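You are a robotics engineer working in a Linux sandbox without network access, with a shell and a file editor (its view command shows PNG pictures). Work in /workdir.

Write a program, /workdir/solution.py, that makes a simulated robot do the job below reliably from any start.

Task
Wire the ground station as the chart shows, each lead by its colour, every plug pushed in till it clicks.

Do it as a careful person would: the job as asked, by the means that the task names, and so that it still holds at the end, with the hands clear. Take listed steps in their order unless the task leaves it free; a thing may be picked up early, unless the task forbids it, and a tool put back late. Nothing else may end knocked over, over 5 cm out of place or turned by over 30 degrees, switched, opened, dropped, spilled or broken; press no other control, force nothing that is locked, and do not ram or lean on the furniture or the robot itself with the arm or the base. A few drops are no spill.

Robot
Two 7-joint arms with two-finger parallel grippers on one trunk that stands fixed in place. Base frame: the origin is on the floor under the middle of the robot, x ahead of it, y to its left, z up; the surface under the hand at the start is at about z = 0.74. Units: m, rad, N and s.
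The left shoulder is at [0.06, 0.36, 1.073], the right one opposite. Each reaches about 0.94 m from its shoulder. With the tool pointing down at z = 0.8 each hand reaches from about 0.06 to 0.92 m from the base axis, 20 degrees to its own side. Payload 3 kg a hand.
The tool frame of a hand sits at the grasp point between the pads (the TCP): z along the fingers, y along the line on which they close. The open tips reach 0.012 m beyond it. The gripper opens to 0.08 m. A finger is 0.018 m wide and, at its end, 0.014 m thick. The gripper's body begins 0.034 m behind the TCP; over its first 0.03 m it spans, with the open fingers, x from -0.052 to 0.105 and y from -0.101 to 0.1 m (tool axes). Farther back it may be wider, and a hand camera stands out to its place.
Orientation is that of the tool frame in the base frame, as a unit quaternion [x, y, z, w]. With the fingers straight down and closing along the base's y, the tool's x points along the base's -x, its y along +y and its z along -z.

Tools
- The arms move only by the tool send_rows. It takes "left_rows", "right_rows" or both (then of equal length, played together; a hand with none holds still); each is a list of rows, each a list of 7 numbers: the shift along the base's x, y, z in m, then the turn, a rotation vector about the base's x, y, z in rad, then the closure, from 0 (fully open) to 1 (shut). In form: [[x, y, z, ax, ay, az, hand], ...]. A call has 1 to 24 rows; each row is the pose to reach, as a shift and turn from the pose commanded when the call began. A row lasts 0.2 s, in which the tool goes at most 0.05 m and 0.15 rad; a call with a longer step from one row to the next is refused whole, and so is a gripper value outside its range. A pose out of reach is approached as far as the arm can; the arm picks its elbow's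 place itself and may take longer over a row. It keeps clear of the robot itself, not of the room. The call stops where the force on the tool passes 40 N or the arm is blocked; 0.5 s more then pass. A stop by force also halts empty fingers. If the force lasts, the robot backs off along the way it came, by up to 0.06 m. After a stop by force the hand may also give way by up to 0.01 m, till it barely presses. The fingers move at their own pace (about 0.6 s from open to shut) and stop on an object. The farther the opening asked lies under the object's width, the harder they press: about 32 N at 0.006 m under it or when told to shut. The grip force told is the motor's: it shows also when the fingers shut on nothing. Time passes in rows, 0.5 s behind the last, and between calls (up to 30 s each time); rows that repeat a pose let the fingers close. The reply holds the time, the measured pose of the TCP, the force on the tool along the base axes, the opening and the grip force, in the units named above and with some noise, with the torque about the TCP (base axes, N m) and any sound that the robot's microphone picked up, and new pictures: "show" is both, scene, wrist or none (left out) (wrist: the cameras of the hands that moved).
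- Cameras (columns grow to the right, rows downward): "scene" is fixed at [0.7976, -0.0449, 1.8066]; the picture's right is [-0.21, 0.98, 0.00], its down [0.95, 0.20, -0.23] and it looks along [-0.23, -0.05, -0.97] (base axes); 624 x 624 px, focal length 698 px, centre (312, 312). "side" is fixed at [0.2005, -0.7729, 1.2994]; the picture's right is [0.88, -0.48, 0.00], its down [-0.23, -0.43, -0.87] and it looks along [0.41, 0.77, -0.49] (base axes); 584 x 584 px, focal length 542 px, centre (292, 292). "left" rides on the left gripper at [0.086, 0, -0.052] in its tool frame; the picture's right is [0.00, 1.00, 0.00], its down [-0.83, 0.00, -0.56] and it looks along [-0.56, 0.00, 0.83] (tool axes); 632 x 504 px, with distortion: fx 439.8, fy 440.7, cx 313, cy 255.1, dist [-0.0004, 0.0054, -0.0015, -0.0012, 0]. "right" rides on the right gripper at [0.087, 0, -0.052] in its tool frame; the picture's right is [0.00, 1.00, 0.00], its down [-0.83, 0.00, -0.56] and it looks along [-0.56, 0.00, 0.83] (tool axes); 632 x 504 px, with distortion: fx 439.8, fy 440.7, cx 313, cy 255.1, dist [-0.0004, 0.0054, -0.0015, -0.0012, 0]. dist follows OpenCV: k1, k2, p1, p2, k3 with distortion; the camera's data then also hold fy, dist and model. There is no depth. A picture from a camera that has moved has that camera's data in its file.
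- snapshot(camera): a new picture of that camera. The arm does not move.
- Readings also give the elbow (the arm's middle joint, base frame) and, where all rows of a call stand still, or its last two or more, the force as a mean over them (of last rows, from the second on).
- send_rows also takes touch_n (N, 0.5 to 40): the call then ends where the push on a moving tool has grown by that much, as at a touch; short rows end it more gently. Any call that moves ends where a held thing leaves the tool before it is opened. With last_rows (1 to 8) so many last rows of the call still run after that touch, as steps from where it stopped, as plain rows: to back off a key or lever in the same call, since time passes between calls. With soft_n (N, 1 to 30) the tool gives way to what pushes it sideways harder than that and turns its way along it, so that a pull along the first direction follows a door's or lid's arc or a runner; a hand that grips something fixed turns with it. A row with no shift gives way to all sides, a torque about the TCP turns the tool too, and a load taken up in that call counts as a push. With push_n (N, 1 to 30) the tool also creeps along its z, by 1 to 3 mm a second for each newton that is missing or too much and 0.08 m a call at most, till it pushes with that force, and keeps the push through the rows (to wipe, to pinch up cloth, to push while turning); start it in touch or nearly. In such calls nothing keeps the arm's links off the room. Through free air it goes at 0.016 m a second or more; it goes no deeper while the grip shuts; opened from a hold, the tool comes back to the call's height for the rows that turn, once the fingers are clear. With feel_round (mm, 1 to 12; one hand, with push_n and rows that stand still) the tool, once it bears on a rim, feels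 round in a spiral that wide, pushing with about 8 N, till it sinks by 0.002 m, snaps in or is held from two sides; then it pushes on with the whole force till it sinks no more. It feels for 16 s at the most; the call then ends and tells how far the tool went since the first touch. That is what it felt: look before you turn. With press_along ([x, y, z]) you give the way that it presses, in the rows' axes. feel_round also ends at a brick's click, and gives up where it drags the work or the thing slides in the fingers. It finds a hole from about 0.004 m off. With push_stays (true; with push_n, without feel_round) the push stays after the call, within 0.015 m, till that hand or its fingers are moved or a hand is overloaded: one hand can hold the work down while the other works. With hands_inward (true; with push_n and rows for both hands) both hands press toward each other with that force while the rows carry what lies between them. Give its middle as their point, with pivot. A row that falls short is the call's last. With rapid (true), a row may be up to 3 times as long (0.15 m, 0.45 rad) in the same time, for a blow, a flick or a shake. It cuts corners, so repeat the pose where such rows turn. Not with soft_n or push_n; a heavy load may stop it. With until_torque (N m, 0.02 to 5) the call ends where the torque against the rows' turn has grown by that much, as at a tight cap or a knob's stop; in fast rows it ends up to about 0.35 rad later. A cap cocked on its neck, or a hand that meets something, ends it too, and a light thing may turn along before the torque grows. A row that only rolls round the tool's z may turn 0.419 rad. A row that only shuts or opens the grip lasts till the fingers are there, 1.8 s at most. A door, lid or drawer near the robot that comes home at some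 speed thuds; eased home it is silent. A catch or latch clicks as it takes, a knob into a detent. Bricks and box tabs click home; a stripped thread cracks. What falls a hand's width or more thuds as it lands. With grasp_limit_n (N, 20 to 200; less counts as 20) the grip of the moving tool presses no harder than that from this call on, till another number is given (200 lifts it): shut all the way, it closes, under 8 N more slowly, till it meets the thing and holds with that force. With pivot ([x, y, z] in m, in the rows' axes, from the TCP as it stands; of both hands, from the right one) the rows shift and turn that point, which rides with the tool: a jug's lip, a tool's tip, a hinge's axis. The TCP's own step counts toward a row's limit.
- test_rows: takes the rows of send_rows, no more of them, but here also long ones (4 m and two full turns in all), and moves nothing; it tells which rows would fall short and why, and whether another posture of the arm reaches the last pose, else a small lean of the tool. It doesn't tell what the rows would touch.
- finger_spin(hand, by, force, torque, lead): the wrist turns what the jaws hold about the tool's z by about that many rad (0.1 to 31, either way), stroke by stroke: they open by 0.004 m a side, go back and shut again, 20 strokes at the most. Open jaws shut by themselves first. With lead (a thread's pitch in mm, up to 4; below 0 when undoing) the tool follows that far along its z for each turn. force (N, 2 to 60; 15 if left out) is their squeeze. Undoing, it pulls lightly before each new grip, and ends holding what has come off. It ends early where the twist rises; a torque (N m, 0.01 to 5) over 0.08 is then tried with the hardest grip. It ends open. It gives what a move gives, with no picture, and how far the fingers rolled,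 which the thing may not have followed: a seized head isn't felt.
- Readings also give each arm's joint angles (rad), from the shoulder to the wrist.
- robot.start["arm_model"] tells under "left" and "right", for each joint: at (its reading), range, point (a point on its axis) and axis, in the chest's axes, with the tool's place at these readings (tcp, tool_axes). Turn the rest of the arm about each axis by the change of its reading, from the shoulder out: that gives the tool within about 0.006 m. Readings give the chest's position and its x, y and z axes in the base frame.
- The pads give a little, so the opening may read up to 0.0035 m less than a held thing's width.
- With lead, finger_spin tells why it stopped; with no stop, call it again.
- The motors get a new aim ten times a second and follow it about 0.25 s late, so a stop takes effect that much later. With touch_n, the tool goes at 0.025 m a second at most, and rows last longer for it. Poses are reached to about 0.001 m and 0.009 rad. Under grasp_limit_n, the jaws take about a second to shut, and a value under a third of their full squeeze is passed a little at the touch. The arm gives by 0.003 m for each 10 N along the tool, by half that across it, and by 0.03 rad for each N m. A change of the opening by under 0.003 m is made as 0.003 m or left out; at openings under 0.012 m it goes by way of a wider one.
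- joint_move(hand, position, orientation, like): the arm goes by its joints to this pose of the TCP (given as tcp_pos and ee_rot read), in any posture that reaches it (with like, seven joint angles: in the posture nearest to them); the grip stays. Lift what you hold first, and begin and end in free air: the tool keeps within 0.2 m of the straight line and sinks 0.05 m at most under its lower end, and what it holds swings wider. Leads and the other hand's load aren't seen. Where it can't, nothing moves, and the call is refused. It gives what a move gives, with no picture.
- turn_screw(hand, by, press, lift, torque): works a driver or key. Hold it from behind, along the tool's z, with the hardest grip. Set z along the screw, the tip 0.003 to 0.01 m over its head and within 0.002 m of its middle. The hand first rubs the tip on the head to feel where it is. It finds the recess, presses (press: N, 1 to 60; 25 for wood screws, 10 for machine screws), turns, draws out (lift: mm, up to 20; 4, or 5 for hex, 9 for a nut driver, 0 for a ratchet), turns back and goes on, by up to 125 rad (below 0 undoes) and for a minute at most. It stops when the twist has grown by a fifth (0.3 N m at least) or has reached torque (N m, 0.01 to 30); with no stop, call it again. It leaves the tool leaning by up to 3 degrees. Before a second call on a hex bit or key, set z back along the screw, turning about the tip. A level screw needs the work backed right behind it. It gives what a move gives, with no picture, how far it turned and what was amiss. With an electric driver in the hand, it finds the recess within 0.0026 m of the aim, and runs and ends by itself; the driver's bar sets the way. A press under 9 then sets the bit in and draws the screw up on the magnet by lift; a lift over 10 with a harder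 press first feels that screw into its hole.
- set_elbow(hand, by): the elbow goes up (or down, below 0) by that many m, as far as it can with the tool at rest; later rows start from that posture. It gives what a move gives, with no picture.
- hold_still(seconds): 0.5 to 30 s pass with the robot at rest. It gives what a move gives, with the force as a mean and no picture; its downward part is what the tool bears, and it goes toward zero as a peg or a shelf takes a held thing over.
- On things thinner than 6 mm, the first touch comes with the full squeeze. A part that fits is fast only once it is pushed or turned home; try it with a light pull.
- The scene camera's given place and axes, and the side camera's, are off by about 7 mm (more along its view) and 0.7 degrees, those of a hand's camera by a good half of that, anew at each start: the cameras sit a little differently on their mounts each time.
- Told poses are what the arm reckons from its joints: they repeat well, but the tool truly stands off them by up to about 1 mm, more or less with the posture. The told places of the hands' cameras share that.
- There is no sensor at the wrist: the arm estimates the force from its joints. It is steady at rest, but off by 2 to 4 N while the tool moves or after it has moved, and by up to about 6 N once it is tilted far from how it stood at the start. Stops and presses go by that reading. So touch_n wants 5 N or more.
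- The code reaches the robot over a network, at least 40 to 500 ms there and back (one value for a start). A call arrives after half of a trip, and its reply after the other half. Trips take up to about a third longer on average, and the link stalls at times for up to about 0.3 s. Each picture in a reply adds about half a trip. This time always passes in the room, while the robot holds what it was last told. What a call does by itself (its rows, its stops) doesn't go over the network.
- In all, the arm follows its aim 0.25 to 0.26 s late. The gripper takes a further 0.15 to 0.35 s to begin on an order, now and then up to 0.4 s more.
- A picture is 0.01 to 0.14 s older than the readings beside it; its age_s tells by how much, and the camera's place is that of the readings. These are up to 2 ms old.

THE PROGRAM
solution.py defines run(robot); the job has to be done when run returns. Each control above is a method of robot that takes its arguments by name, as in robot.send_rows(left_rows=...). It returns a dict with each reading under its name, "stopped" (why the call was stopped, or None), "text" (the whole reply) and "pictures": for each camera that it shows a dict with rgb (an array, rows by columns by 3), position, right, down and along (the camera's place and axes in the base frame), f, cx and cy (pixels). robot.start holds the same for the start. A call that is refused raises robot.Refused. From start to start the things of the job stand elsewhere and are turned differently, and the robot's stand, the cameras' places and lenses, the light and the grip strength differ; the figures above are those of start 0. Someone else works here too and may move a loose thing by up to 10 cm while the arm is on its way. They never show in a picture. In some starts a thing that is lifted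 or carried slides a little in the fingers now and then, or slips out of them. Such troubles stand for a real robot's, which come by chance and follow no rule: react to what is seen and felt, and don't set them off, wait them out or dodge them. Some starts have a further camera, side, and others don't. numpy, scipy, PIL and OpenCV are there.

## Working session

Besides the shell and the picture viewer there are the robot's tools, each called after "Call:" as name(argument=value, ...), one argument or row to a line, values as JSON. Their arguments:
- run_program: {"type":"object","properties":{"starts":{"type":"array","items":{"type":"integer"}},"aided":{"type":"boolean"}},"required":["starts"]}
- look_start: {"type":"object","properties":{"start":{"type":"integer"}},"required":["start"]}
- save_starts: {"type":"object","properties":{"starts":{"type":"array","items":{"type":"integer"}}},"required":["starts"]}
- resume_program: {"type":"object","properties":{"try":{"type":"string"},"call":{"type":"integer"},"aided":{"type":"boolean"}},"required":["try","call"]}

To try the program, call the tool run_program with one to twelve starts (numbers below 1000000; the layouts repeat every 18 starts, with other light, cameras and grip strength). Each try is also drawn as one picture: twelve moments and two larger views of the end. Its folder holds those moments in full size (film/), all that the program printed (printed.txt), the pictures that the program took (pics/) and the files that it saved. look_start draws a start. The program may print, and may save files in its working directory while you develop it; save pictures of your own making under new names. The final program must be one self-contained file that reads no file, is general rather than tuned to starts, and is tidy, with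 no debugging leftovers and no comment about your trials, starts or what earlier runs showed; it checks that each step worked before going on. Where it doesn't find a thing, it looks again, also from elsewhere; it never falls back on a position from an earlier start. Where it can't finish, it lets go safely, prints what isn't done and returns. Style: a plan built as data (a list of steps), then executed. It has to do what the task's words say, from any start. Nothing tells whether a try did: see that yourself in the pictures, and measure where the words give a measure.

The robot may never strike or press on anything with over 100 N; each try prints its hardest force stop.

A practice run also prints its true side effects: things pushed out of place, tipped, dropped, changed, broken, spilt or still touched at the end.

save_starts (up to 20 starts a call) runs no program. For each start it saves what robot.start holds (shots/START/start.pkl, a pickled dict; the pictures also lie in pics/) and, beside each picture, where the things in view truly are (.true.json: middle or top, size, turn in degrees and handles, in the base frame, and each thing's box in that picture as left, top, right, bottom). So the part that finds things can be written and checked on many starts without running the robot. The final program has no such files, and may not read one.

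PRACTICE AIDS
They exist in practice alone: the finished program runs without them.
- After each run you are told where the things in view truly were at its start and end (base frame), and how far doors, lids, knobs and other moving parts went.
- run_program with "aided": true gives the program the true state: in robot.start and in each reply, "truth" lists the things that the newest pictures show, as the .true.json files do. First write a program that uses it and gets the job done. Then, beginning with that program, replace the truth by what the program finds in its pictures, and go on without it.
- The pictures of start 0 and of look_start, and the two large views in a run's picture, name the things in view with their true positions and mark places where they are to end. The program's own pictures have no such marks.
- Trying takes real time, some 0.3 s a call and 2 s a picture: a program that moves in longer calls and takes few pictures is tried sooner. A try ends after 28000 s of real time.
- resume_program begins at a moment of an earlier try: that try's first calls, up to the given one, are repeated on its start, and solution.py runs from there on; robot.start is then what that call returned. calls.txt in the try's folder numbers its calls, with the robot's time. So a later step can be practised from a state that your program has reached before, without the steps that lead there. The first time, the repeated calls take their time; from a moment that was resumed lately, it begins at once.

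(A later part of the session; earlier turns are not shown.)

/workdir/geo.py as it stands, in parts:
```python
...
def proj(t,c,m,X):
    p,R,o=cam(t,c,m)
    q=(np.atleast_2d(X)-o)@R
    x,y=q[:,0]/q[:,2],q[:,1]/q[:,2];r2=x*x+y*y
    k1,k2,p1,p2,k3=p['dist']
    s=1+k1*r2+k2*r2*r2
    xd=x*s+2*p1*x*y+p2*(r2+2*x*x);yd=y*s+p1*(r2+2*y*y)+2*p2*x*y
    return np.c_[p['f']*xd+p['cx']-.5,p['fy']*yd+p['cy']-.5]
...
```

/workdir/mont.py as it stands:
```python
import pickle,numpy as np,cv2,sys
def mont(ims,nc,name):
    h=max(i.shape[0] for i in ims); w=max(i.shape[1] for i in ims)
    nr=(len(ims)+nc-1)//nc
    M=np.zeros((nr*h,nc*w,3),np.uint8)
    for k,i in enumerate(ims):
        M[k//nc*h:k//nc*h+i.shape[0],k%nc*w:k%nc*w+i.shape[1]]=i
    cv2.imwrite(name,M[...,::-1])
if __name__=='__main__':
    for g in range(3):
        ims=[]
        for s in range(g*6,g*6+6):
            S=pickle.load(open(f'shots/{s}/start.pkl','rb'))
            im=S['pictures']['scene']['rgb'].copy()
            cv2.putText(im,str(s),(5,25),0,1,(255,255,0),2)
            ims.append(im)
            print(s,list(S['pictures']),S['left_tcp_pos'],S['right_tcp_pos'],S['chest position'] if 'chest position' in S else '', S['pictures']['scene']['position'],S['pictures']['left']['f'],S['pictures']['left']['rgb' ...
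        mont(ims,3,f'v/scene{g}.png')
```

```bash
cd /workdir; cat runs/004_start0/printed.txt | cut -c1-330
```

```text
lpre 2.9 None [0.5638, 0.0751, 0.8141] [0.2, -0.1, 0.7] 0.0317 0.0 [] {}
llow 5.1 None [0.564, 0.0755, 0.7539] [0.2, 0.5, -0.5] 0.0317 0.1 [] {}
lshut 7.5 None [0.564, 0.0755, 0.754] [0.1, 0.4, -0.3] 0.0116 32.4 [] {}
llift 9.5 None [0.5647, 0.0758, 0.7942] [-0.5, -1.0, 0.0] 0.0116 32.2 [] {}
lfar 11.7 None [0.6704, 0.169, 0.7904] [0.0, 0.9, 0.0] 0.0116 32.2 [] {}
lnear 13.4 None [0.7028, 0.1697, 0.7902] [-0.1, 0.3, 0.1] 0.0116 31.5 [] {}
loff4,0 14.8 None [0.7045, 0.1734, 0.791] [0.2, 0.4, 0.4] 0.0116 32.5 [] {}
lpush 17.0 stopped in row 7 (left hand): the force on the tool changed by as much as was asked; the commanded pose now lies on the row's line, as far along as the tool got [0.7116, 0.1736, 0.7902] [-0.7, 0.6, 0.7] 0.0116 31.8 ["stopped in row 7 (left hand): the force on the tool changed by as much as was asked; the commanded pos
   depth 0.8
loff0,4 18.4 None [0.7049, 0.1689, 0.7951] [0.3, 0.2, -0.4] 0.0116 31.9 [] {}
lpush 20.5 stopped in row 7 (left hand): the force on the tool changed by as much as was asked; the commanded pose now lies on the row's line, as far along as the tool got [0.7115, 0.1689, 0.7946] [-0.5, 0.0, -0.4] 0.0116 31.8 ["stopped in row 7 (left hand): the force on the tool changed by as much as was asked; the commanded po
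   depth 0.7
loff3,0 22.0 None [0.7053, 0.1731, 0.7905] [-0.1, -0.4, 0.0] 0.0116 32.3 [] {}
lpush 24.1 stopped in row 6 (left hand): the force on the tool changed by as much as was asked; the commanded pose now lies on the row's line, as far along as the tool got [0.7116, 0.1725, 0.7901] [-0.6, 0.2, -0.1] 0.0116 31.9 ["stopped in row 6 (left hand): the force on the tool changed by as much as was asked; the commanded po
   depth 0.8
loff0,3 25.6 None [0.7052, 0.1697, 0.7942] [0.2, 0.1, 0.9] 0.0116 31.4 [] {}
lpush 27.7 stopped in row 6 (left hand): the force on the tool changed by as much as was asked; the commanded pose now lies on the row's line, as far along as the tool got [0.7116, 0.1697, 0.7935] [-0.6, 0.0, 0.9] 0.0116 31.8 ["stopped in row 6 (left hand): the force on the tool changed by as much as was asked; the commanded pos
   depth 0.8
loff0,-3 29.1 None [0.7047, 0.1694, 0.7886] [-0.2, -0.6, 0.7] 0.0116 31.8 [] {}
lpush 31.1 stopped in row 6 (left hand): the force on the tool changed by as much as was asked; the commanded pose now lies on the row's line, as far along as the tool got [0.7121, 0.1695, 0.7885] [-0.3, 0.0, -0.1] 0.0116 32.6 ["stopped in row 6 (left hand): the force on the tool changed by as much as was asked; the commanded po
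   depth 1.3
loff2,0 32.6 None [0.7049, 0.1711, 0.7906] [-0.2, 0.2, 0.3] 0.0116 32.1 [] {}
lpush 35.3 stopped in row 9 (left hand): the force on the tool changed by as much as was asked; the commanded pose now lies on the row's line, as far along as the tool got [0.7172, 0.1695, 0.79] [1.2, -2.8, 0.0] 0.0116 32.3 ["stopped in row 9 (left hand): the force on the tool changed by as much as was asked; the commanded pose 
   depth 6.4
lin0 36.9 None [0.7172, 0.1695, 0.79] [-1.4, -3.0, 0.7] 0.0116 31.8 [] {}
lin1 38.4 None [0.7188, 0.1696, 0.7898] [-2.7, -3.6, 0.9] 0.0116 31.3 [] {}
lin2 39.8 None [0.7192, 0.1696, 0.7898] [-4.6, -3.0, 1.5] 0.0116 32.1 [] {}
lin3 41.3 None [0.7198, 0.1696, 0.7899] [-6.9, -2.9, 2.4] 0.0116 31.8 [] {}
lin4 42.8 None [0.7205, 0.1698, 0.7901] [-9.7, -3.0, 3.4] 0.0116 31.8 [] {}
lin5 44.2 None [0.7212, 0.1694, 0.79] [-12.8, -2.8, 4.3] 0.0116 31.8 [] {}
lin6 45.7 None [0.7245, 0.1696, 0.7899] [-8.4, -2.0, 2.3] 0.0116 31.5 ['heard: snap'] {'heard': 'snap'}
lin7 47.1 None [0.7254, 0.1694, 0.79] [-8.9, -2.6, 2.3] 0.0116 31.6 [] {}
lin8 48.5 None [0.7255, 0.1694, 0.79] [-14.1, -2.5, 3.9] 0.0116 32.2 [] {}
lin9 50.0 None [0.7255, 0.1693, 0.79] [-18.1, -0.4, 5.1] 0.0116 31.8 [] {}
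lhome 51.2 None [0.7255, 0.1694, 0.7899] [-11.1, -2.2, 2.8] 0.0116 31.9 [] {}
lopen 54.0 None [0.7255, 0.1693, 0.7899] [0.4, 0.1, 0.1] 0.0276 0.1 [] {}
lup 55.6 None [0.7194, 0.1716, 0.8398] [0.7, 0.6, 0.9] 0.0276 0.1 [] {}
lback 58.2 None [0.6193, 0.3715, 0.9406] [0.2, 0.8, 0.0] 0.0276 0.0 [] {}
rpre 61.6 None [0.6572, -0.1236, 0.814] [-1.2, -0.7, -0.2] 0.0316 0.1 [] {}
rlow 63.8 None [0.6565, -0.1231, 0.7535] [-1.4, 0.1, -1.2] 0.0316 0.2 [] {}
rshut 66.2 None [0.6565, -0.123, 0.7537] [-1.5, -0.2, -1.2] 0.0116 31.8 [] {}
rlift 68.0 None [0.6568, -0.1235, 0.7937] [-0.3, -0.3, -2.4] 0.0116 32.4 [] {}
rfar 69.8 None [0.6738, -0.1781, 0.7906] [-0.3, -0.4, -1.7] 0.0116 31.7 [] {}
rnear 71.3 None [0.7064, -0.1787, 0.7909] [0.2, -0.1, -3.2] 0.0116 31.9 [] {}
roff4,0 72.7 None [0.7074, -0.1736, 0.7899] [-1.0, -0.8, -1.2] 0.0116 31.7 [] {}
rpush 74.8 stopped in row 6 (right hand): the force on the tool changed by as much as was asked; the commanded pose now lies on the row's line, as far along as the tool got [0.7145, -0.1733, 0.7903] [-2.6, -1.4, -1.7] 0.0116 32.1 ["stopped in row 6 (right hand): the force on the tool changed by as much as was asked; the commande
   depth 0.5
roff0,4 76.2 None [0.7078, -0.1791, 0.7944] [-0.2, -0.6, -2.3] 0.0116 31.9 [] {}
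rpush 78.3 stopped in row 6 (right hand): the force on the tool changed by as much as was asked; the commanded pose now lies on the row's line, as far along as the tool got [0.7144, -0.1785, 0.7939] [-1.3, -1.7, -2.4] 0.0116 32.4 ["stopped in row 6 (right hand): the force on the tool changed by as much as was asked; the commande
   depth 0.4
roff3,0 79.7 None [0.7081, -0.1752, 0.791] [-0.9, -1.0, -1.9] 0.0116 31.4 [] {}
rpush 81.8 stopped in row 6 (right hand): the force on the tool changed by as much as was asked; the commanded pose now lies on the row's line, as far along as the tool got [0.7143, -0.1755, 0.7907] [-1.3, -0.8, -1.3] 0.0116 31.3 ["stopped in row 6 (right hand): the force on the tool changed by as much as was asked; the commande
   depth 0.3
roff0,3 83.2 None [0.7082, -0.1781, 0.7941] [-0.6, -1.3, -0.2] 0.0116 31.6 [] {}
rpush 85.2 stopped in row 6 (right hand): the force on the tool changed by as much as was asked; the commanded pose now lies on the row's line, as far along as the tool got [0.7144, -0.1782, 0.7941] [-2.1, 0.4, -1.6] 0.0116 32.3 ["stopped in row 6 (right hand): the force on the tool changed by as much as was asked; the commanded
   depth 0.4
roff0,-3 86.6 None [0.7086, -0.1783, 0.7874] [-0.8, -0.8, -1.6] 0.0116 31.8 [] {}
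rpush 88.7 stopped in row 7 (right hand): the force on the tool changed by as much as was asked; the commanded pose now lies on the row's line, as far along as the tool got [0.715, -0.1791, 0.789] [-4.2, -2.7, 1.4] 0.0116 31.5 ["stopped in row 7 (right hand): the force on the tool changed by as much as was asked; the commanded p
   depth 1.0
roff2,0 90.1 None [0.7086, -0.1756, 0.7889] [-0.1, -1.3, -1.0] 0.0116 32.1 [] {}
rpush 92.2 stopped in row 6 (right hand): the force on the tool changed by as much as was asked; the commanded pose now lies on the row's line, as far along as the tool got [0.7147, -0.1759, 0.7889] [-1.4, -1.4, -1.7] 0.0116 31.9 ["stopped in row 6 (right hand): the force on the tool changed by as much as was asked; the commande
   depth 0.7
roff-2,0 93.5 None [0.7081, -0.1803, 0.7899] [0.3, -0.3, -2.0] 0.0116 31.6 [] {}
rpush 95.9 stopped in row 8 (right hand): the force on the tool changed by as much as was asked; the commanded pose now lies on the row's line, as far along as the tool got [0.7164, -0.179, 0.7892] [-1.0, 2.5, -3.3] 0.0116 31.6 ["stopped in row 8 (right hand): the force on the tool changed by as much as was asked; the commanded 
   depth 2.4
roff0,2 97.3 None [0.7084, -0.1795, 0.7937] [0.3, -1.3, -2.3] 0.0116 32.1 [] {}
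rpush 99.3 stopped in row 6 (right hand): the force on the tool changed by as much as was asked; the commanded pose now lies on the row's line, as far along as the tool got [0.7144, -0.1792, 0.7929] [-1.6, -0.6, -1.0] 0.0116 32.1 ["stopped in row 6 (right hand): the force on the tool changed by as much as was asked; the commande
   depth 0.4
roff0,-2 100.7 None [0.7079, -0.1782, 0.7891] [-0.2, -0.6, -1.3] 0.0116 31.8 [] {}
rpush 102.7 stopped in row 6 (right hand): the force on the tool changed by as much as was asked; the commanded pose now lies on the row's line, as far along as the tool got [0.7149, -0.179, 0.7893] [-0.9, -0.1, -1.8] 0.0116 32.0 ["stopped in row 6 (right hand): the force on the tool changed by as much as was asked; the commande
   depth 0.9
roff1,0 104.1 None [0.7085, -0.1771, 0.7903] [0.2, -0.9, -2.7] 0.0116 32.7 [] {}
rpush 106.2 stopped in row 6 (right hand): the force on the tool changed by as much as was asked; the commanded pose now lies on the row's line, as far along as the tool got [0.7152, -0.1788, 0.7891] [-1.8, -3.8, -2.9] 0.0116 31.4 ["stopped in row 6 (right hand): the force on the tool changed by as much as was asked; the command
   depth 1.2
roff0,0 107.6 None [0.7082, -0.1764, 0.7918] [0.0, 0.3, -1.5] 0.0116 31.9 [] {}
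rpush 109.7 stopped in row 6 (right hand): the force on the tool changed by as much as was asked; the commanded pose now lies on the row's line, as far along as the tool got [0.7146, -0.1765, 0.7921] [-0.9, -0.2, -1.6] 0.0116 32.1 ["stopped in row 6 (right hand): the force on the tool changed by as much as was asked; the command
   depth 0.6
rin0 111.3 None [0.7146, -0.1764, 0.7919] [-6.5, -1.4, -0.3] 0.0116 31.8 [] {}
rin1 112.7 None [0.7146, -0.1764, 0.7917] [-10.0, -0.9, 0.6] 0.0116 31.8 [] {}
rin2 114.2 None [0.7164, -0.1787, 0.7894] [-4.9, -3.5, -2.2] 0.0116 32.0 [] {}
rin3 115.6 None [0.7176, -0.1788, 0.7895] [-8.5, -5.2, -2.3] 0.0116 32.8 [] {}
rin4 117.0 None [0.7186, -0.1787, 0.7893] [-9.3, -4.3, -1.0] 0.0116 32.0 [] {}
rin5 118.5 None [0.7191, -0.1787, 0.7894] [-12.2, -4.1, -2.4] 0.0116 32.6 [] {}
rin6 119.9 None [0.7202, -0.1787, 0.7892] [-15.0, -5.6, 0.3] 0.0116 31.9 [] {}
rin7 121.3 None [0.7239, -0.1788, 0.7893] [-9.5, -4.9, 0.3] 0.0116 31.9 ['heard: snap'] {'heard': 'snap'}
rin8 122.8 None [0.7241, -0.1789, 0.7893] [-13.6, -5.0, 1.2] 0.0116 31.8 [] {}
rin9 124.3 None [0.7242, -0.1789, 0.7894] [-17.3, -5.8, 2.3] 0.0116 31.9 [] {}
rhome 125.5 None [0.7242, -0.1788, 0.7893] [-10.6, -5.8, 0.5] 0.0116 31.2 [] {}
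ropen 128.3 None [0.7241, -0.179, 0.7894] [-0.7, -0.3, 0.0] 0.0276 0.0 [] {}
rup 129.9 None [0.7175, -0.1764, 0.8413] [-1.6, 0.4, -1.1] 0.0276 0.1 [] {}
rback 132.7 None [0.6173, -0.3763, 0.9421] [-1.0, -1.0, -1.8] 0.0276 0.1 [] {}
```

```bash
cd /workdir; cat > m3.py <<'E'
import pickle,numpy as np,cv2,json
from mont import mont
L=dict(pickle.load(open('runs/004_start0/log.pkl','rb')))
ims=[L[t]['pictures'][c]['rgb'][::-1,::-1][:330,100:500] for t,c in [('lpre','left'),('llow','left'),('llift','left'),('lfar','left'),('lnear','left'),('lhome','left'),('lopen','left'),('lup','left'),('rpre','right'),('rlow','right'),('rlift','right'),('rfar','right'),('rnear','right'),('rhome','right'),('ropen','right')]]
ims.append(L['rback']['pictures']['scene']['rgb'][200:530,130:530])
mont(ims,4,'v/w.png')
print(L['rback']['pictures'].keys())
E
python3 m3.py
```

```text
dict_keys(['scene', 'right'])
```

View /workdir/v/w.png

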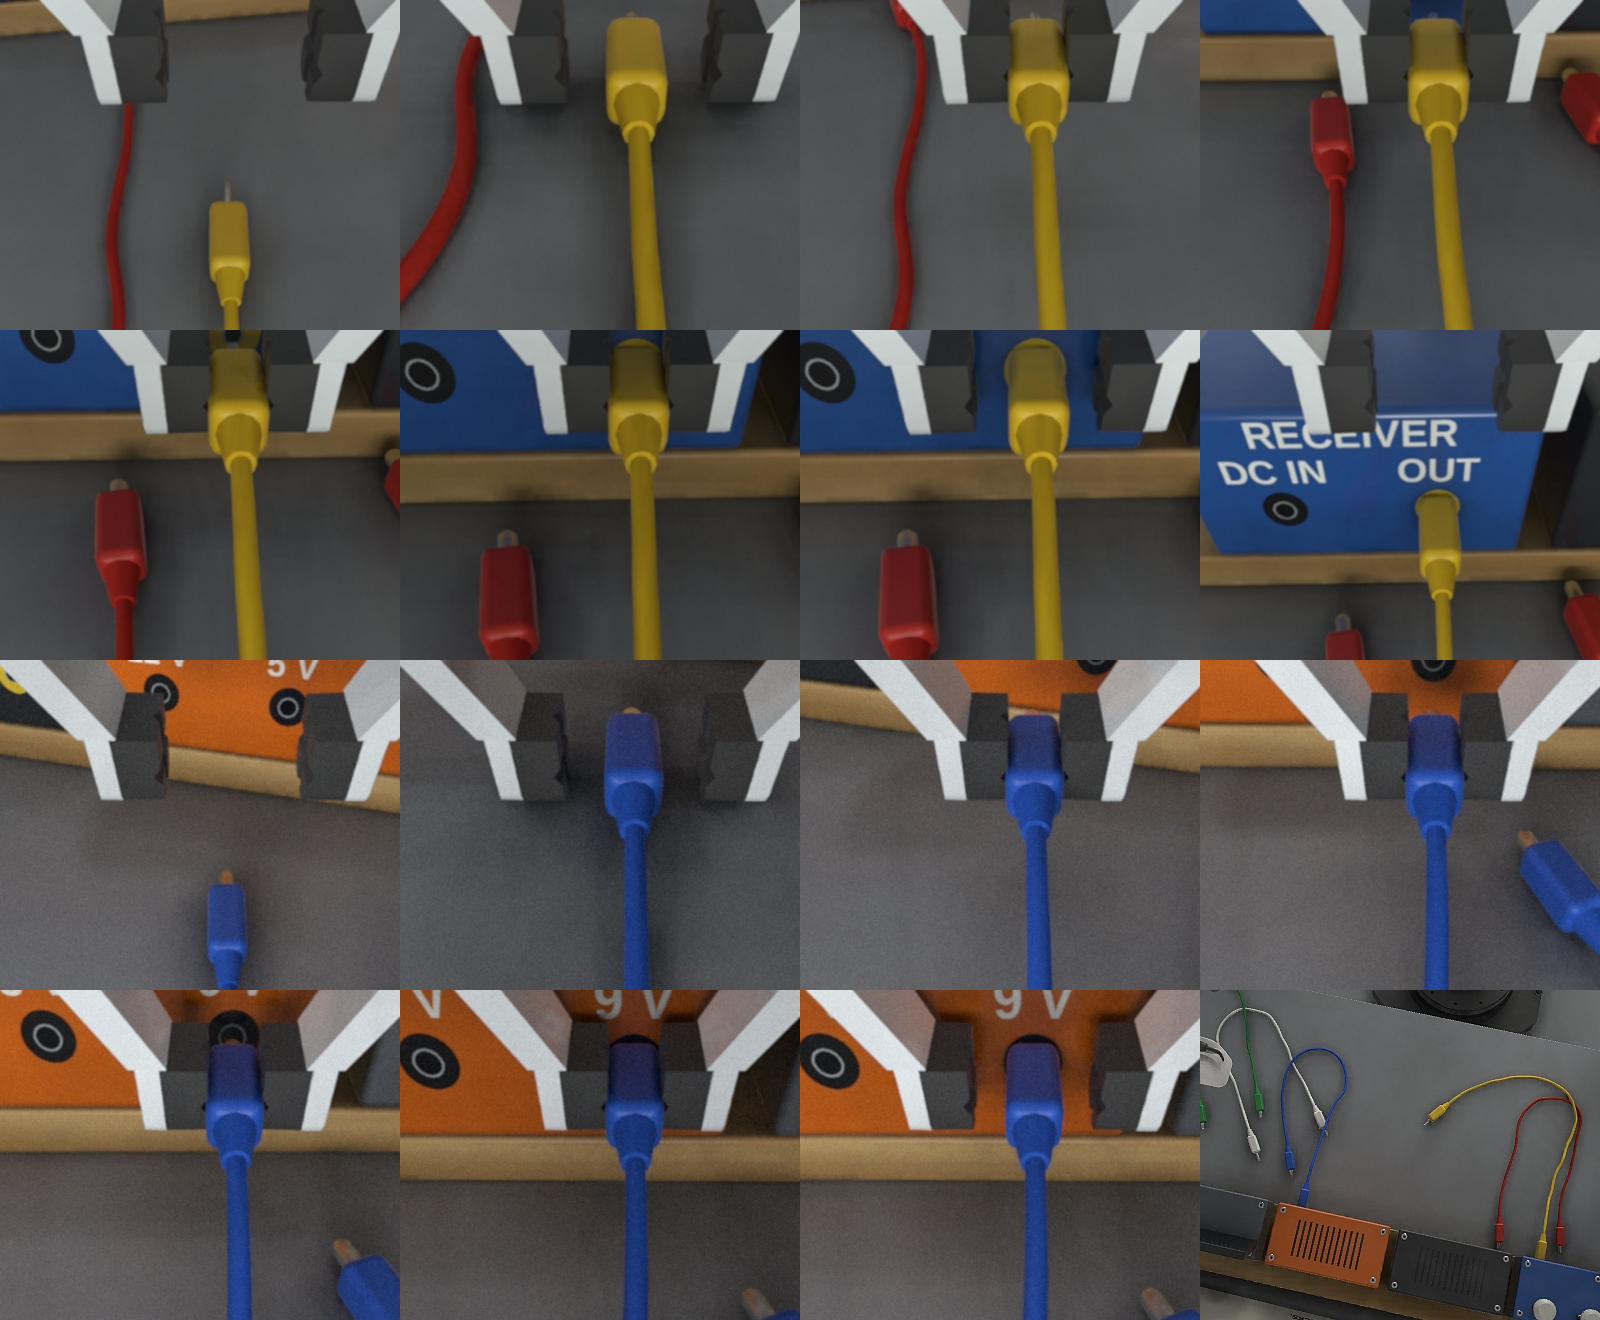

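View /workdir/runs/004_start0/film.png

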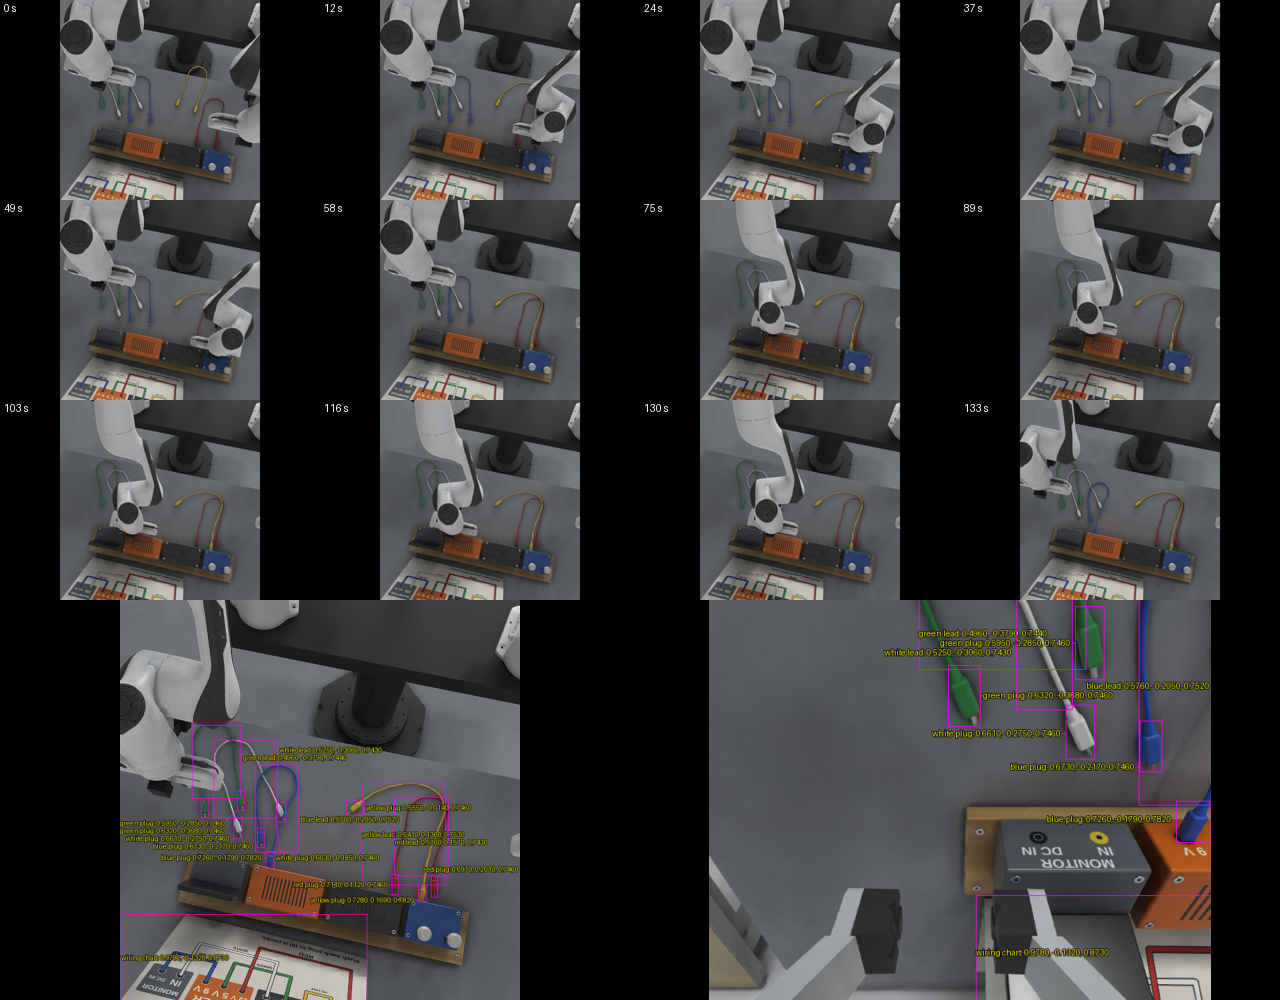

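```bash
cd /workdir; cat > m3.py <<'E'
from geo import *
M,S,k=pickle.load(open('geo.pkl','rb'))
L.update({'4'+k:v for k,v in pickle.load(open('runs/004_start0/log.pkl','rb'))})
ims=[]
for t,c,x0,y0 in [('4start','right',0,330),('4start','right',400,330),('4rpre','right',170,330),('4rpre','right',350,330),('4lpre','left',170,330),('g','right',220,330)]:
    im=L[t]['pictures'][c]['rgb']; im=(255*(im/255.)**.6).astype(np.uint8)
    z=3
    big=cv2.resize(im[y0:,x0:x0+200],None,fx=z,fy=z,interpolation=cv2.INTER_CUBIC)
    R=Rot.from_quat(L[t][c+'_ee_rot']).as_matrix();p=np.array(L[t][c+'_tcp_pos']);w=L[t][c+'_width']/2
    for sg in(-1,1):
      for X in [(.009,0,.012),(.009,.014,.012),(.009,.01,.012),(.009,.01,-.006),(.009,0,-.006),(-.009,0,-.006),(-.009,.01,-.006),(.009,.014,-.006)]:
        uv=proj(t,c,M[c],p+R@[X[0],sg*(w+X[1]),X[2]])[0]
        cv2.circle(big,tuple(((uv-[x0,y0]+.5)*z).astype(int)),3,(255,0,0),-1)
    ims.append(big)
mont(ims,3,'v/w.png')
E
python3 m3.py
```

```text
(no output)
```

View /workdir/v/w.png

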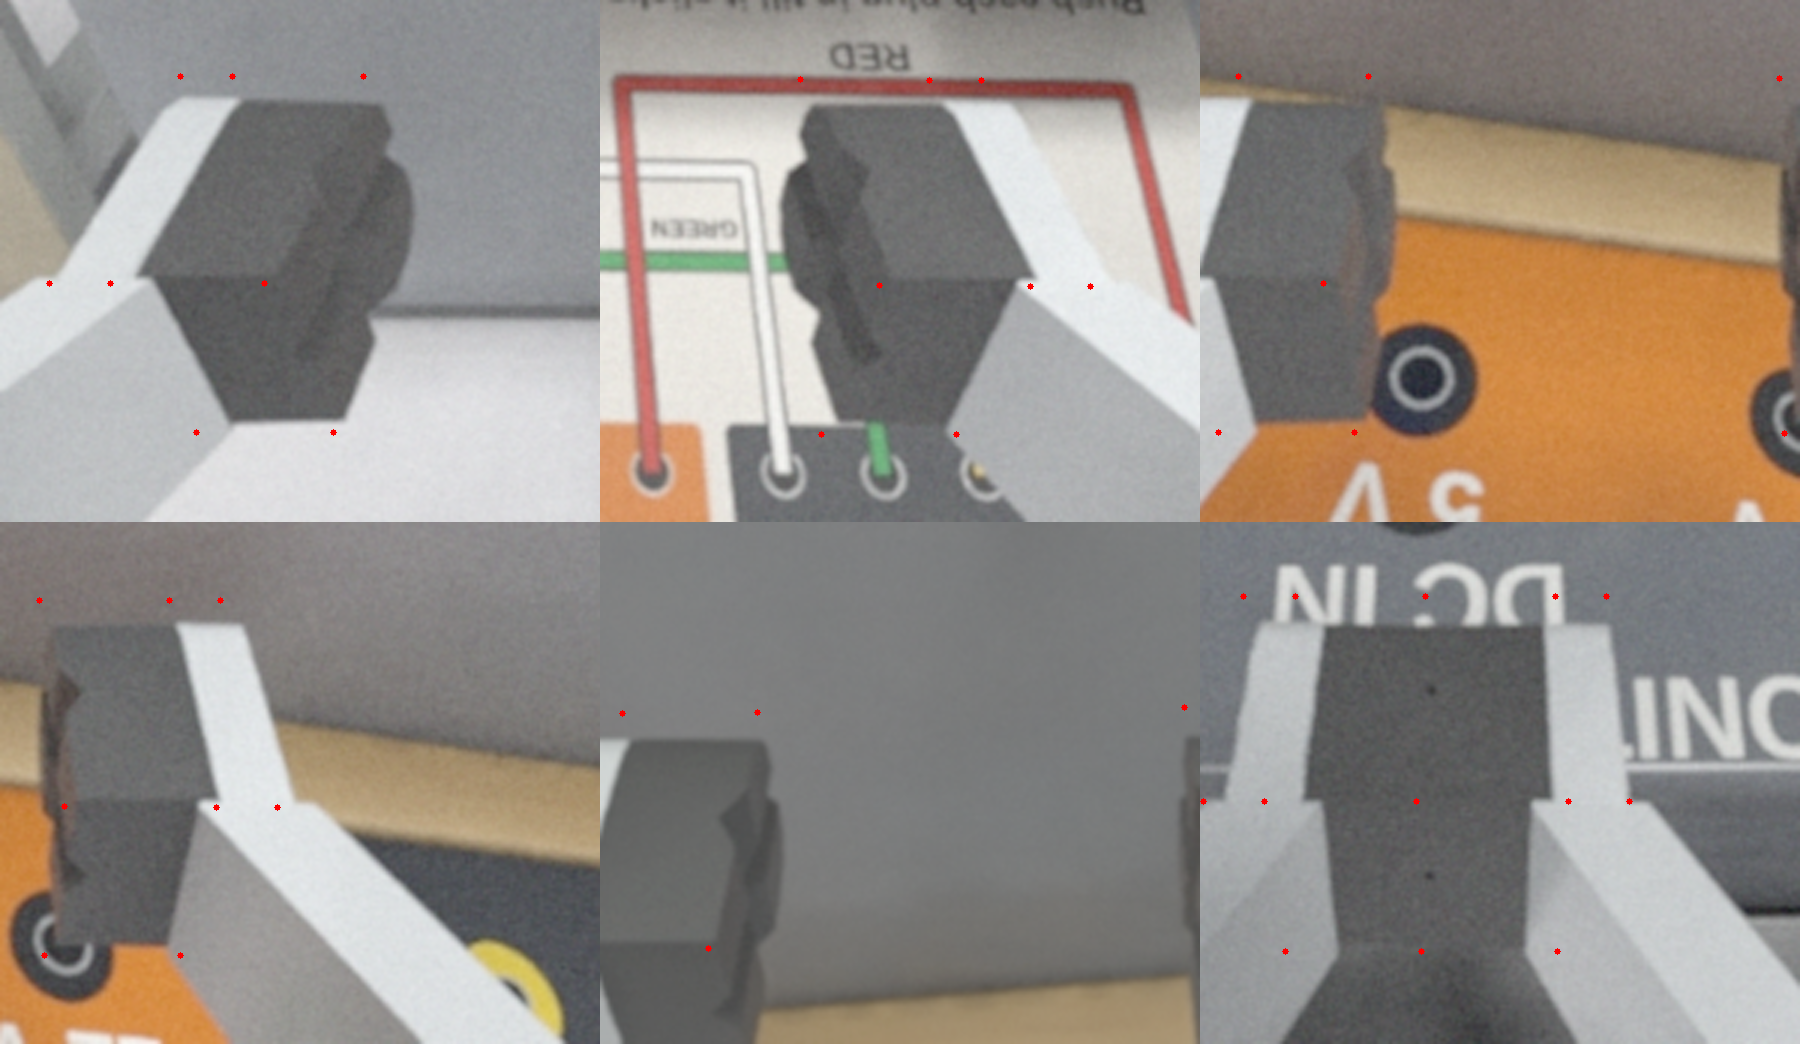

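```bash
cd /workdir; mkdir -p src; cat > src/a_base.py <<'E'
"""Wire the ground station as its chart shows.

The hand cameras are calibrated on the fingers and the sockets, the chart is
read, and a list of steps is made from it. Each plug is then found, pulled clear
if it is hemmed in, taken from above, measured in the fingers and pushed home.

Units are m, rad, N and s. A hand pose is (x, y, z, yaw, pitch): at yaw and
pitch 0 the fingers point down, and a pitch above 0 swings them forward.
Station coordinates run into the units (u), to the left (v) and up from the
table (w), from the middle of the row of sockets.
"""
from collections import namedtuple
from dataclasses import dataclass

import cv2
import numpy as np
from scipy.optimize import least_squares
from scipy.spatial.transform import Rotation

HANDS = ("left", "right")
SIDE = {"left": 1.0, "right": -1.0}
TABLE_Z = 0.74
OPEN = 0.08
UP = np.array([0.0, 0.0, 1.0])
deg = np.radians

# The station: each unit with its colour, its ends in v and its sockets, from left to right.
Unit = namedtuple("Unit", "name colour left right sockets")
Socket = namedtuple("Socket", "name v kind")
UNITS = (
    Unit("RECEIVER", "blue", 0.2915, 0.1780, (("DC IN", 0.2625, "barrel"), ("OUT", 0.2105, "jack"))),
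    Unit("RECORDER", "dark", 0.1655, 0.0075,
         (("IN", 0.1385, "jack"), ("DC IN", 0.0865, "barrel"), ("OUT", 0.0345, "jack"))),
    Unit("POWER", "orange", -0.0040, -0.1665,
         (("12 V", -0.0335, "barrel"), ("5 V", -0.0855, "barrel"), ("9 V", -0.1375, "barrel"))),
    Unit("MONITOR", "dark", -0.1795, -0.2935, (("IN", -0.2105, "jack"), ("DC IN", -0.2625, "barrel"))),
)
SOCKETS = tuple(Socket(f"{unit.name} {name}", v, kind) for unit in UNITS for name, v, kind in unit.sockets)
SOCKET_HEIGHT = 0.042
UNIT_HEIGHT, UNIT_DEPTH = 0.078, 0.080
BOARD_HEIGHT, BOARD_DEPTH, BOARD_HALF = 0.020, 0.115, 0.323


class Trouble(Exception):
    """Something that a step needs can't be found or done."""


def heading(yaw):
    return np.array([np.cos(yaw), np.sin(yaw), 0.0])


def wrap(angle):
    return (angle + np.pi) % (2 * np.pi) - np.pi


def tool_axes(yaw, pitch):
    """The tool frame's axes, as columns in the base frame."""
    return Rotation.from_euler("ZY", [yaw, np.pi - pitch]).as_matrix()


def grid(*axes):
    """All points with these coordinates, as rows."""
    return np.stack(np.meshgrid(*axes, indexing="ij"), -1).reshape(-1, len(axes))


@dataclass
class Frame:
    """A level frame: its origin in the base frame and its turn about the vertical."""
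    origin: np.ndarray
    yaw: float

    @property
    def axes(self):
        c, s = np.cos(self.yaw), np.sin(self.yaw)
        return np.array([[c, -s, 0.0], [s, c, 0.0], [0.0, 0.0, 1.0]])

    def to_base(self, points):
        return np.asarray(points) @ self.axes.T + self.origin

    def to_local(self, points):
        return (np.asarray(points) - self.origin) @ self.axes

    def pose(self, u, v, w, yaw=0.0, pitch=0.0):
        return np.array([*self.to_base([u, v, w]), self.yaw + yaw, pitch])

E
cat > src/b_view.py <<'E'

# ---------------------------------------------------------------- pictures

class View:
    """A hand camera's picture. `mount` is the camera's error: a turn and a shift in its own axes."""

    def __init__(self, reply, hand, mount):
        picture = reply["pictures"][hand]
        self.hand = hand
        self.rgb = np.asarray(picture["rgb"])[..., :3]
        self.focal = np.array([picture["f"], picture.get("fy", picture["f"])])
        self.centre = np.array([picture["cx"], picture["cy"]]) - 0.5
        self.dist = np.asarray(picture.get("dist", np.zeros(5)), float)
        told = np.column_stack([picture[name] for name in ("right", "down", "along")])
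        self.told_axes = Rotation.from_matrix(told).as_matrix()
        self.told_position = np.asarray(picture["position"], float)
        self.tcp = np.asarray(reply[f"{hand}_tcp_pos"], float)
        self.tool = Rotation.from_quat(reply[f"{hand}_ee_rot"]).as_matrix()
        self.opening = reply[f"{hand}_width"]
        self.set_mount(mount)

    def set_mount(self, mount):
        self.axes = self.told_axes @ Rotation.from_rotvec(mount[:3]).as_matrix()
        self.position = self.told_position + self.told_axes @ mount[3:]

    def from_tool(self, points):
        return np.asarray(points) @ self.tool.T + self.tcp

    def project(self, points):
        local = (np.asarray(points) - self.position) @ self.axes
        x, y = np.moveaxis(np.clip(local[..., :2] / np.maximum(local[..., 2:], 1e-3), -3, 3), -1, 0)
        k1, k2, p1, p2, k3 = self.dist
        r2 = np.minimum(x * x + y * y, 1.5)
        gain = 1 + r2 * (k1 + r2 * (k2 + r2 * k3))
        return np.stack([x * gain + 2 * p1 * x * y + p2 * (r2 + 2 * x * x),
                         y * gain + 2 * p2 * x * y + p1 * (r2 + 2 * y * y)], -1) * self.focal + self.centre

    def rays(self, pixels):
        flat = (np.asarray(pixels) - self.centre) / self.focal
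        return np.concatenate([flat, np.ones_like(flat[..., :1])], -1) @ self.axes.T

    def on_level(self, pixels, z):
        """Where the rays through these pixels come down to the height z."""
        rays = self.rays(pixels)
        return self.position + rays * (z - self.position[2]) / np.minimum(rays[..., 2:], -0.02)

    def sample(self, image, points, outside=0):
        return read(image, self.project(points), outside)

    def cover(self, solids, margin=0):
        """The pixels that these convex solids, given by their corners, would take up."""
        mask = np.zeros(self.rgb.shape[:2], np.uint8)
        for corners in solids:
            cv2.fillConvexPoly(mask, cv2.convexHull(np.round(self.project(corners)).astype(np.int32)), 1)
        return cv2.dilate(mask, np.ones((2 * margin + 1,) * 2, np.uint8)) > 0

    def fingers(self, margin=4):
        """The pixels that the fingers hide."""
        half = self.opening / 2
        solids = []
        for side in (1, -1):
            tip = grid([-0.009, 0.009], side * (half + np.array([0.0, 0.0135])), [-0.0065, 0.011])
            neck = grid([-0.0095, 0.0095], side * (half + np.array([0.0075, 0.016])), [-0.006])
            root = grid([-0.011, 0.011], side * (half + np.array([0.020, 0.031])), [-0.026])
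            solids += [self.from_tool(tip), self.from_tool(np.vstack([neck, root]))]
        return self.cover(solids, margin)

    def balanced(self):
        """The picture, smoothed and with its greys made neutral, in the range 0 to 1."""
        image = cv2.GaussianBlur(self.rgb.astype(np.float32) / 255, (0, 0), 0.7)
        pixels = image[::4, ::4].reshape(-1, 3)
        pale = pixels[np.ptp(pixels, axis=1) < 0.35 * pixels.max(axis=1)]
        grey = np.median(pale / (pale.mean(axis=1, keepdims=True) + 1e-6), axis=0) if len(pale) else 1.0
        return (image / grey).astype(np.float32)


def read(image, pixels, outside=0):
    """The image's values at these pixel positions, interpolated."""
    pixels = np.asarray(pixels, np.float32)
    count = pixels.size // 2
    padded = np.resize(pixels, (-(-count // 512), 512, 2))
    values = cv2.remap(np.asarray(image, np.float32), padded, None, cv2.INTER_LINEAR,
                       borderMode=cv2.BORDER_CONSTANT, borderValue=(outside,) * 4)
    return values.reshape(-1, *image.shape[2:])[:count].reshape(pixels.shape[:-1] + image.shape[2:])


def hue_mask(hsv, hue, span, saturation):
    return (np.abs((hsv[..., 0] - hue + 180) % 360 - 180) < span) & (hsv[..., 1] > saturation)


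def paint_masks(view):
    """The pixels that have the colours of the blue and the orange unit."""
    hsv = cv2.cvtColor(view.balanced(), cv2.COLOR_RGB2HSV)
    return {"blue": hue_mask(hsv, 220, 22, 0.35), "orange": hue_mask(hsv, 22, 11, 0.55)}


def peak_offset(before, at, after):
    """Where the parabola through three evenly spaced values peaks, from the middle one."""
    return 0.5 * (before - after) / np.minimum(before - 2 * at + after, -1e-9)

E
cat > src/c_station.py <<'E'

# ---------------------------------------------------------------- station and calibration

def unit_points(unit):
    """Points on a unit's top and front, and points just beside it, in station coordinates."""
    across = np.linspace(unit.right + 0.004, unit.left - 0.004, 12)
    deep = np.linspace(0.004, UNIT_DEPTH - 0.004, 7)
    inside = np.vstack([grid(deep, across, [UNIT_HEIGHT]), grid([0.0], across, [0.024, 0.032, 0.052])])
    outside = np.vstack([grid([UNIT_DEPTH + 0.005], across, [UNIT_HEIGHT]),
                         grid([0.0], across, [BOARD_HEIGHT - 0.007]),
                         grid(deep, [unit.right - 0.007, unit.left + 0.007], [UNIT_HEIGHT])])
    return inside, outside


def find_station(views):
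    """The station's frame to within about a centimetre, from its coloured units, or None."""
    painted = [unit for unit in UNITS if unit.colour != "dark"]
    masks = [paint_masks(view) for view in views]
    evidence = []
    for view, mask in zip(views, masks):
        hidden = view.fingers(margin=25)
        for unit in painted:
            image = cv2.GaussianBlur(np.where(hidden, 0, 2.0 * mask[unit.colour] - 1).astype(np.float32), (0, 0), 2)
            evidence.append((view, image, *unit_points(unit)))

    def score(guess):
        frame = Frame(np.array([guess[0], guess[1], TABLE_Z]), guess[2])
        return sum(view.sample(image, frame.to_base(inside)).mean()
                   - 0.5 * view.sample(image, frame.to_base(outside)).mean()
                   - 0.5 * np.abs(view.sample(image, frame.to_base(outside))).mean()
                   for view, image, inside, outside in evidence)

    guesses = []
    for view, mask in zip(views, masks):
        for unit in painted:
            _, _, stats, centres = cv2.connectedComponentsWithStats(mask[unit.colour].astype(np.uint8))
            for centre in centres[1:][stats[1:, cv2.CC_STAT_AREA] > 1500]:
                spot = view.on_level(centre, TABLE_Z + UNIT_HEIGHT)
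                for yaw in deg([-30, -15, 0, 15, 30]):
                    origin = Frame(spot, yaw).to_base([-0.025, -(unit.left + unit.right) / 2, 0])
                    guesses.append(np.array([origin[0], origin[1], yaw]))
    if not guesses:
        return None
    moves = np.vstack([np.zeros(3), np.diag([1, 1, 3.0]), -np.diag([1, 1, 3.0])])
    climbed = []
    for guess in sorted(guesses, key=score)[-4:]:
        for step in (0.02, 0.01, 0.005, 0.0025):
            for _ in range(12):
                better = max(guess + step * moves, key=score)
                if np.array_equal(better, guess):
                    break
                guess = better
        climbed.append(guess)
    best = max(climbed, key=score)
    return Frame(np.array([best[0], best[1], TABLE_Z]), best[2]) if score(best) > 0.8 else None

E
cat > src/m_arms.py <<'E'

# ---------------------------------------------------------------- arms

class Arms:
    """Moves the two hands along paths of poses and keeps the newest readings."""

    ROW_TIME, ROW_TURN, CALL_ROWS = 0.2, 0.125, 24

    def __init__(self, robot):
        self.robot = robot
        self.reply = robot.start
        self.mount = {hand: np.zeros(6) for hand in HANDS}
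        self.closure = {hand: 1 - min(self.opening(hand), OPEN) / OPEN for hand in HANDS}
        self.pose = {hand: np.zeros(5) for hand in HANDS}
        self.aim = {}
        self.sounds = []
        for hand in HANDS:
            self.adopt_reading(hand)

    def tcp(self, hand):
        return np.asarray(self.reply[f"{hand}_tcp_pos"], float)

    def axes(self, hand):
        return Rotation.from_quat(self.reply[f"{hand}_ee_rot"]).as_matrix()

    def force(self, hand):
        return np.asarray(self.reply.get(f"{hand}_mean force", self.reply[f"{hand}_force"]), float)

    def opening(self, hand):
        return self.reply[f"{hand}_width"]

    def view(self, hand):
        if hand not in self.reply.get("pictures", {}):
            self.reply = {**self.reply, "pictures": self.robot.snapshot(camera=hand)["pictures"]}
        return View(self.reply, hand, self.mount[hand])

    def adopt_reading(self, hand):
        """Take the measured pose for the commanded one, as after a stop."""
        axes = self.axes(hand)
        yaw = np.arctan2(-axes[0, 1], axes[1, 1])
        yaw = self.pose[hand][3] + wrap(yaw - self.pose[hand][3])
        pitch = np.arctan2(axes[:, 2] @ heading(yaw), -axes[2, 2])
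        self.pose[hand] = np.array([*self.tcp(hand), yaw, pitch])
        self.aim[hand] = (self.tcp(hand), axes)

    def send(self, poses, **options):
        """Play one call of poses for each hand named; tell why it was stopped, if it was."""
        for hand, path in poses.items():
            position, axes = self.aim[hand]
            options[f"{hand}_rows"] = [
                [*map(float, pose[:3] - position),
                 *map(float, Rotation.from_matrix(tool_axes(*pose[3:]) @ axes.T).as_rotvec()),
                 float(self.closure[hand])] for pose in path]
        self.reply = self.robot.send_rows(**options)
        if self.reply.get("heard"):
            self.sounds.append(str(self.reply["heard"]))
        for hand, path in poses.items():
            if self.reply["stopped"] or "push_n" in options:
                self.adopt_reading(hand)
            else:
                self.pose[hand] = path[-1].copy()
                self.aim[hand] = (path[-1][:3].copy(), tool_axes(*path[-1][3:]))
        return self.reply["stopped"]

    def spread(self, hand, waypoints, speed):
        """The poses, one a row, that lead a hand through the waypoints."""
        poses, last = [], self.pose[hand]
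        for goal in waypoints:
            change = goal - last
            count = int(np.ceil(max(np.linalg.norm(change[:3]) / (speed * self.ROW_TIME),
                                    np.linalg.norm(change[3:]) / self.ROW_TURN, 1e-6)))
            poses += [last + change * (i + 1) / count for i in range(count)]
            last = goal
        return poses

    def move(self, paths, speed=0.2, look=False, rest=1, **options):
        """Lead each hand named through its waypoints; tell why that was stopped, if it was."""
        poses = {hand: self.spread(hand, waypoints, speed) for hand, waypoints in paths.items()}
        count = max(map(len, poses.values())) + rest
        poses = {hand: path + [path[-1]] * (count - len(path)) for hand, path in poses.items()}
        for first in range(0, count, self.CALL_ROWS):
            show = {"show": "wrist"} if look and first + self.CALL_ROWS >= count else {}
            stopped = self.send({hand: path[first:first + self.CALL_ROWS] for hand, path in poses.items()},
                                **show, **options)
            if stopped:
                return stopped
        return None

    def set_opening(self, hand, opening):
        """Set the opening that the fingers go to during the next move."""
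        self.closure[hand] = 1 - opening / OPEN

    def grip(self, hand, opening, look=False):
        """Bring the fingers to an opening, with the hand at rest."""
        self.set_opening(hand, opening)
        return self.move({hand: [self.pose[hand]]}, look=look, rest=2)

E
cat > src/dev.py <<'E'


import pickle as _pickle, time as _time, traceback as _tb
_real_run = run
class _Logged:
    def __init__(s, robot):
        s._r = robot; s.start = robot.start; s.Refused = robot.Refused
        s.log = [("start", {}, dict(robot.start))]
    def __getattr__(s, name):
        f = getattr(s._r, name)
        def call(**kw):
            rep = f(**kw)
            s.log.append((name, kw, dict(rep)))
            return rep
        return call
def run(robot):
    r = _Logged(robot)
    import builtins
    def p(*a, **k):
        builtins.print(f"[{len(r.log)-1} {r.log[-1][2].get('time_s')}]", *a, **k)
    globals()["print"] = p
    np.set_printoptions(precision=4, suppress=True, linewidth=200)
    try:
        _real_run(r)
    finally:
        out = []
        for n, kw, rep in r.log:
            rep = dict(rep)
            if "pictures" in rep:
                rep["pictures"] = {c: {**v, "rgb": cv2.imencode(".png", np.asarray(v["rgb"]))[1]} for c, v in rep["pictures"].items()}
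            out.append((n, kw, rep))
        _pickle.dump(out, open("log.pkl", "wb"))
E
cat > build.sh <<'E'
#!/bin/bash
# usage: build.sh [dev|final] [main file]
cd /workdir
cat src/[a-y]_*.py ${2:-src/z_main.py} > core.py
if [ "$1" = final ]; then cp core.py solution.py; else cat core.py src/dev.py > solution.py; fi
python3 -c "import ast;ast.parse(open('/workdir/solution.py').read())"
E
chmod +x build.sh
cat > tl.py <<'E'
import pickle,glob,json,time,sys,numpy as np,cv2
from mont import mont
np.set_printoptions(precision=4,suppress=True,linewidth=200)
def load(run):
    if isinstance(run,int): run=glob.glob(f'/workdir/runs/{run:03d}_*')[0]
    L=pickle.load(open(run+'/log.pkl','rb'))
    for n,kw,rep in L:
        for v in rep.get('pictures',{}).values(): v['rgb']=cv2.imdecode(v['rgb'],1)
    return L
def label(im,t):
    im=np.ascontiguousarray(im).copy(); cv2.putText(im,str(t),(4,16),0,.55,(255,255,0),2); return im
E
cat > src/exp_survey.py <<'E'

def run(robot):
    arms = Arms(robot)
    arms.move({h: [np.array([0.5, 0.2 * SIDE[h], 1.08, 0, deg(-3)])] for h in HANDS}, look=True)
    st = find_station([arms.view(h) for h in HANDS])
    print(st)
    def both(u, v, w, yaw, pitch, dv=0):
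        print(arms.move({h: [st.pose(u, dv + v * SIDE[h], w, deg(yaw) * SIDE[h], deg(pitch))] for h in HANDS}, look=True),
              [np.round((arms.tcp(h) - arms.pose[h][:3]) * 1000, 1) for h in HANDS], [arms.reply[h + "_joint angles"] for h in HANDS])
    both(-0.22, 0.21, 0.36, 0, -22)
    both(-0.12, 0.16, 0.31, 0, 30)
    both(-0.10, 0.16, 0.17, -28, 18)
    both(-0.10, 0.17, 0.17, 28, 18)
    both(-0.07, 0.20, 0.14, 0, 10)
    both(-0.08, 0.17, 0.14, 0, 10, dv=-0.09)
    both(-0.08, 0.17, 0.14, 0, 10, dv=0.09)
E
./build.sh dev src/exp_survey.py; cat > t1.py <<'E'
from tl import *
from core import *
for s in range(18):
    S=pickle.load(open(f'shots/{s}/start.pkl','rb'))
    t=time.time(); st=find_station([View(S,h,np.zeros(6)) for h in HANDS]); print(s,st and (st.origin,round(np.degrees(st.yaw),1)),round(time.time()-t,2))
E
python3 t1.py; df -h /workdir | tail -1
```

```text
0 (array([ 0.7466, -0.0432,  0.74  ]), np.float64(0.4)) 0.19
1 (array([0.6359, 0.1089, 0.74  ]), np.float64(0.0)) 0.2
2 (array([0.5905, 0.0083, 0.74  ]), np.float64(0.0)) 0.22
3 (array([0.7427, 0.0067, 0.74  ]), np.float64(-0.4)) 0.25
4 (array([0.5914, 0.1111, 0.74  ]), np.float64(0.0)) 0.27
5 (array([0.7421, 0.0115, 0.74  ]), np.float64(0.0)) 0.28
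6 (array([ 0.647 , -0.0385,  0.74  ]), np.float64(-2.1)) 0.19
7 (array([0.6421, 0.0644, 0.74  ]), np.float64(0.4)) 0.2
8 (array([ 0.6854, -0.0428,  0.74  ]), np.float64(0.4)) 0.31
9 (array([0.6438, 0.051 , 0.74  ]), np.float64(0.0)) 0.22
10 (array([ 0.6393, -0.0899,  0.74  ]), np.float64(-0.4)) 0.3
11 (array([0.593 , 0.0101, 0.74  ]), np.float64(-1.3)) 0.21
12 (array([0.5934, 0.0129, 0.74  ]), np.float64(0.0)) 0.19
13 (array([ 0.6903, -0.0358,  0.74  ]), np.float64(-0.4)) 0.15
14 (array([ 0.6412, -0.0387,  0.74  ]), np.float64(0.0)) 0.19
15 (array([0.6404, 0.0127, 0.74  ]), np.float64(0.0)) 0.26
16 (array([0.6464, 0.0586, 0.74  ]), np.float64(0.9)) 0.24
17 (array([ 0.5441, -0.0866,  0.74  ]), np.float64(-0.9)) 0.25
/dev/vda        252G  1.6G   80G   2% /
```

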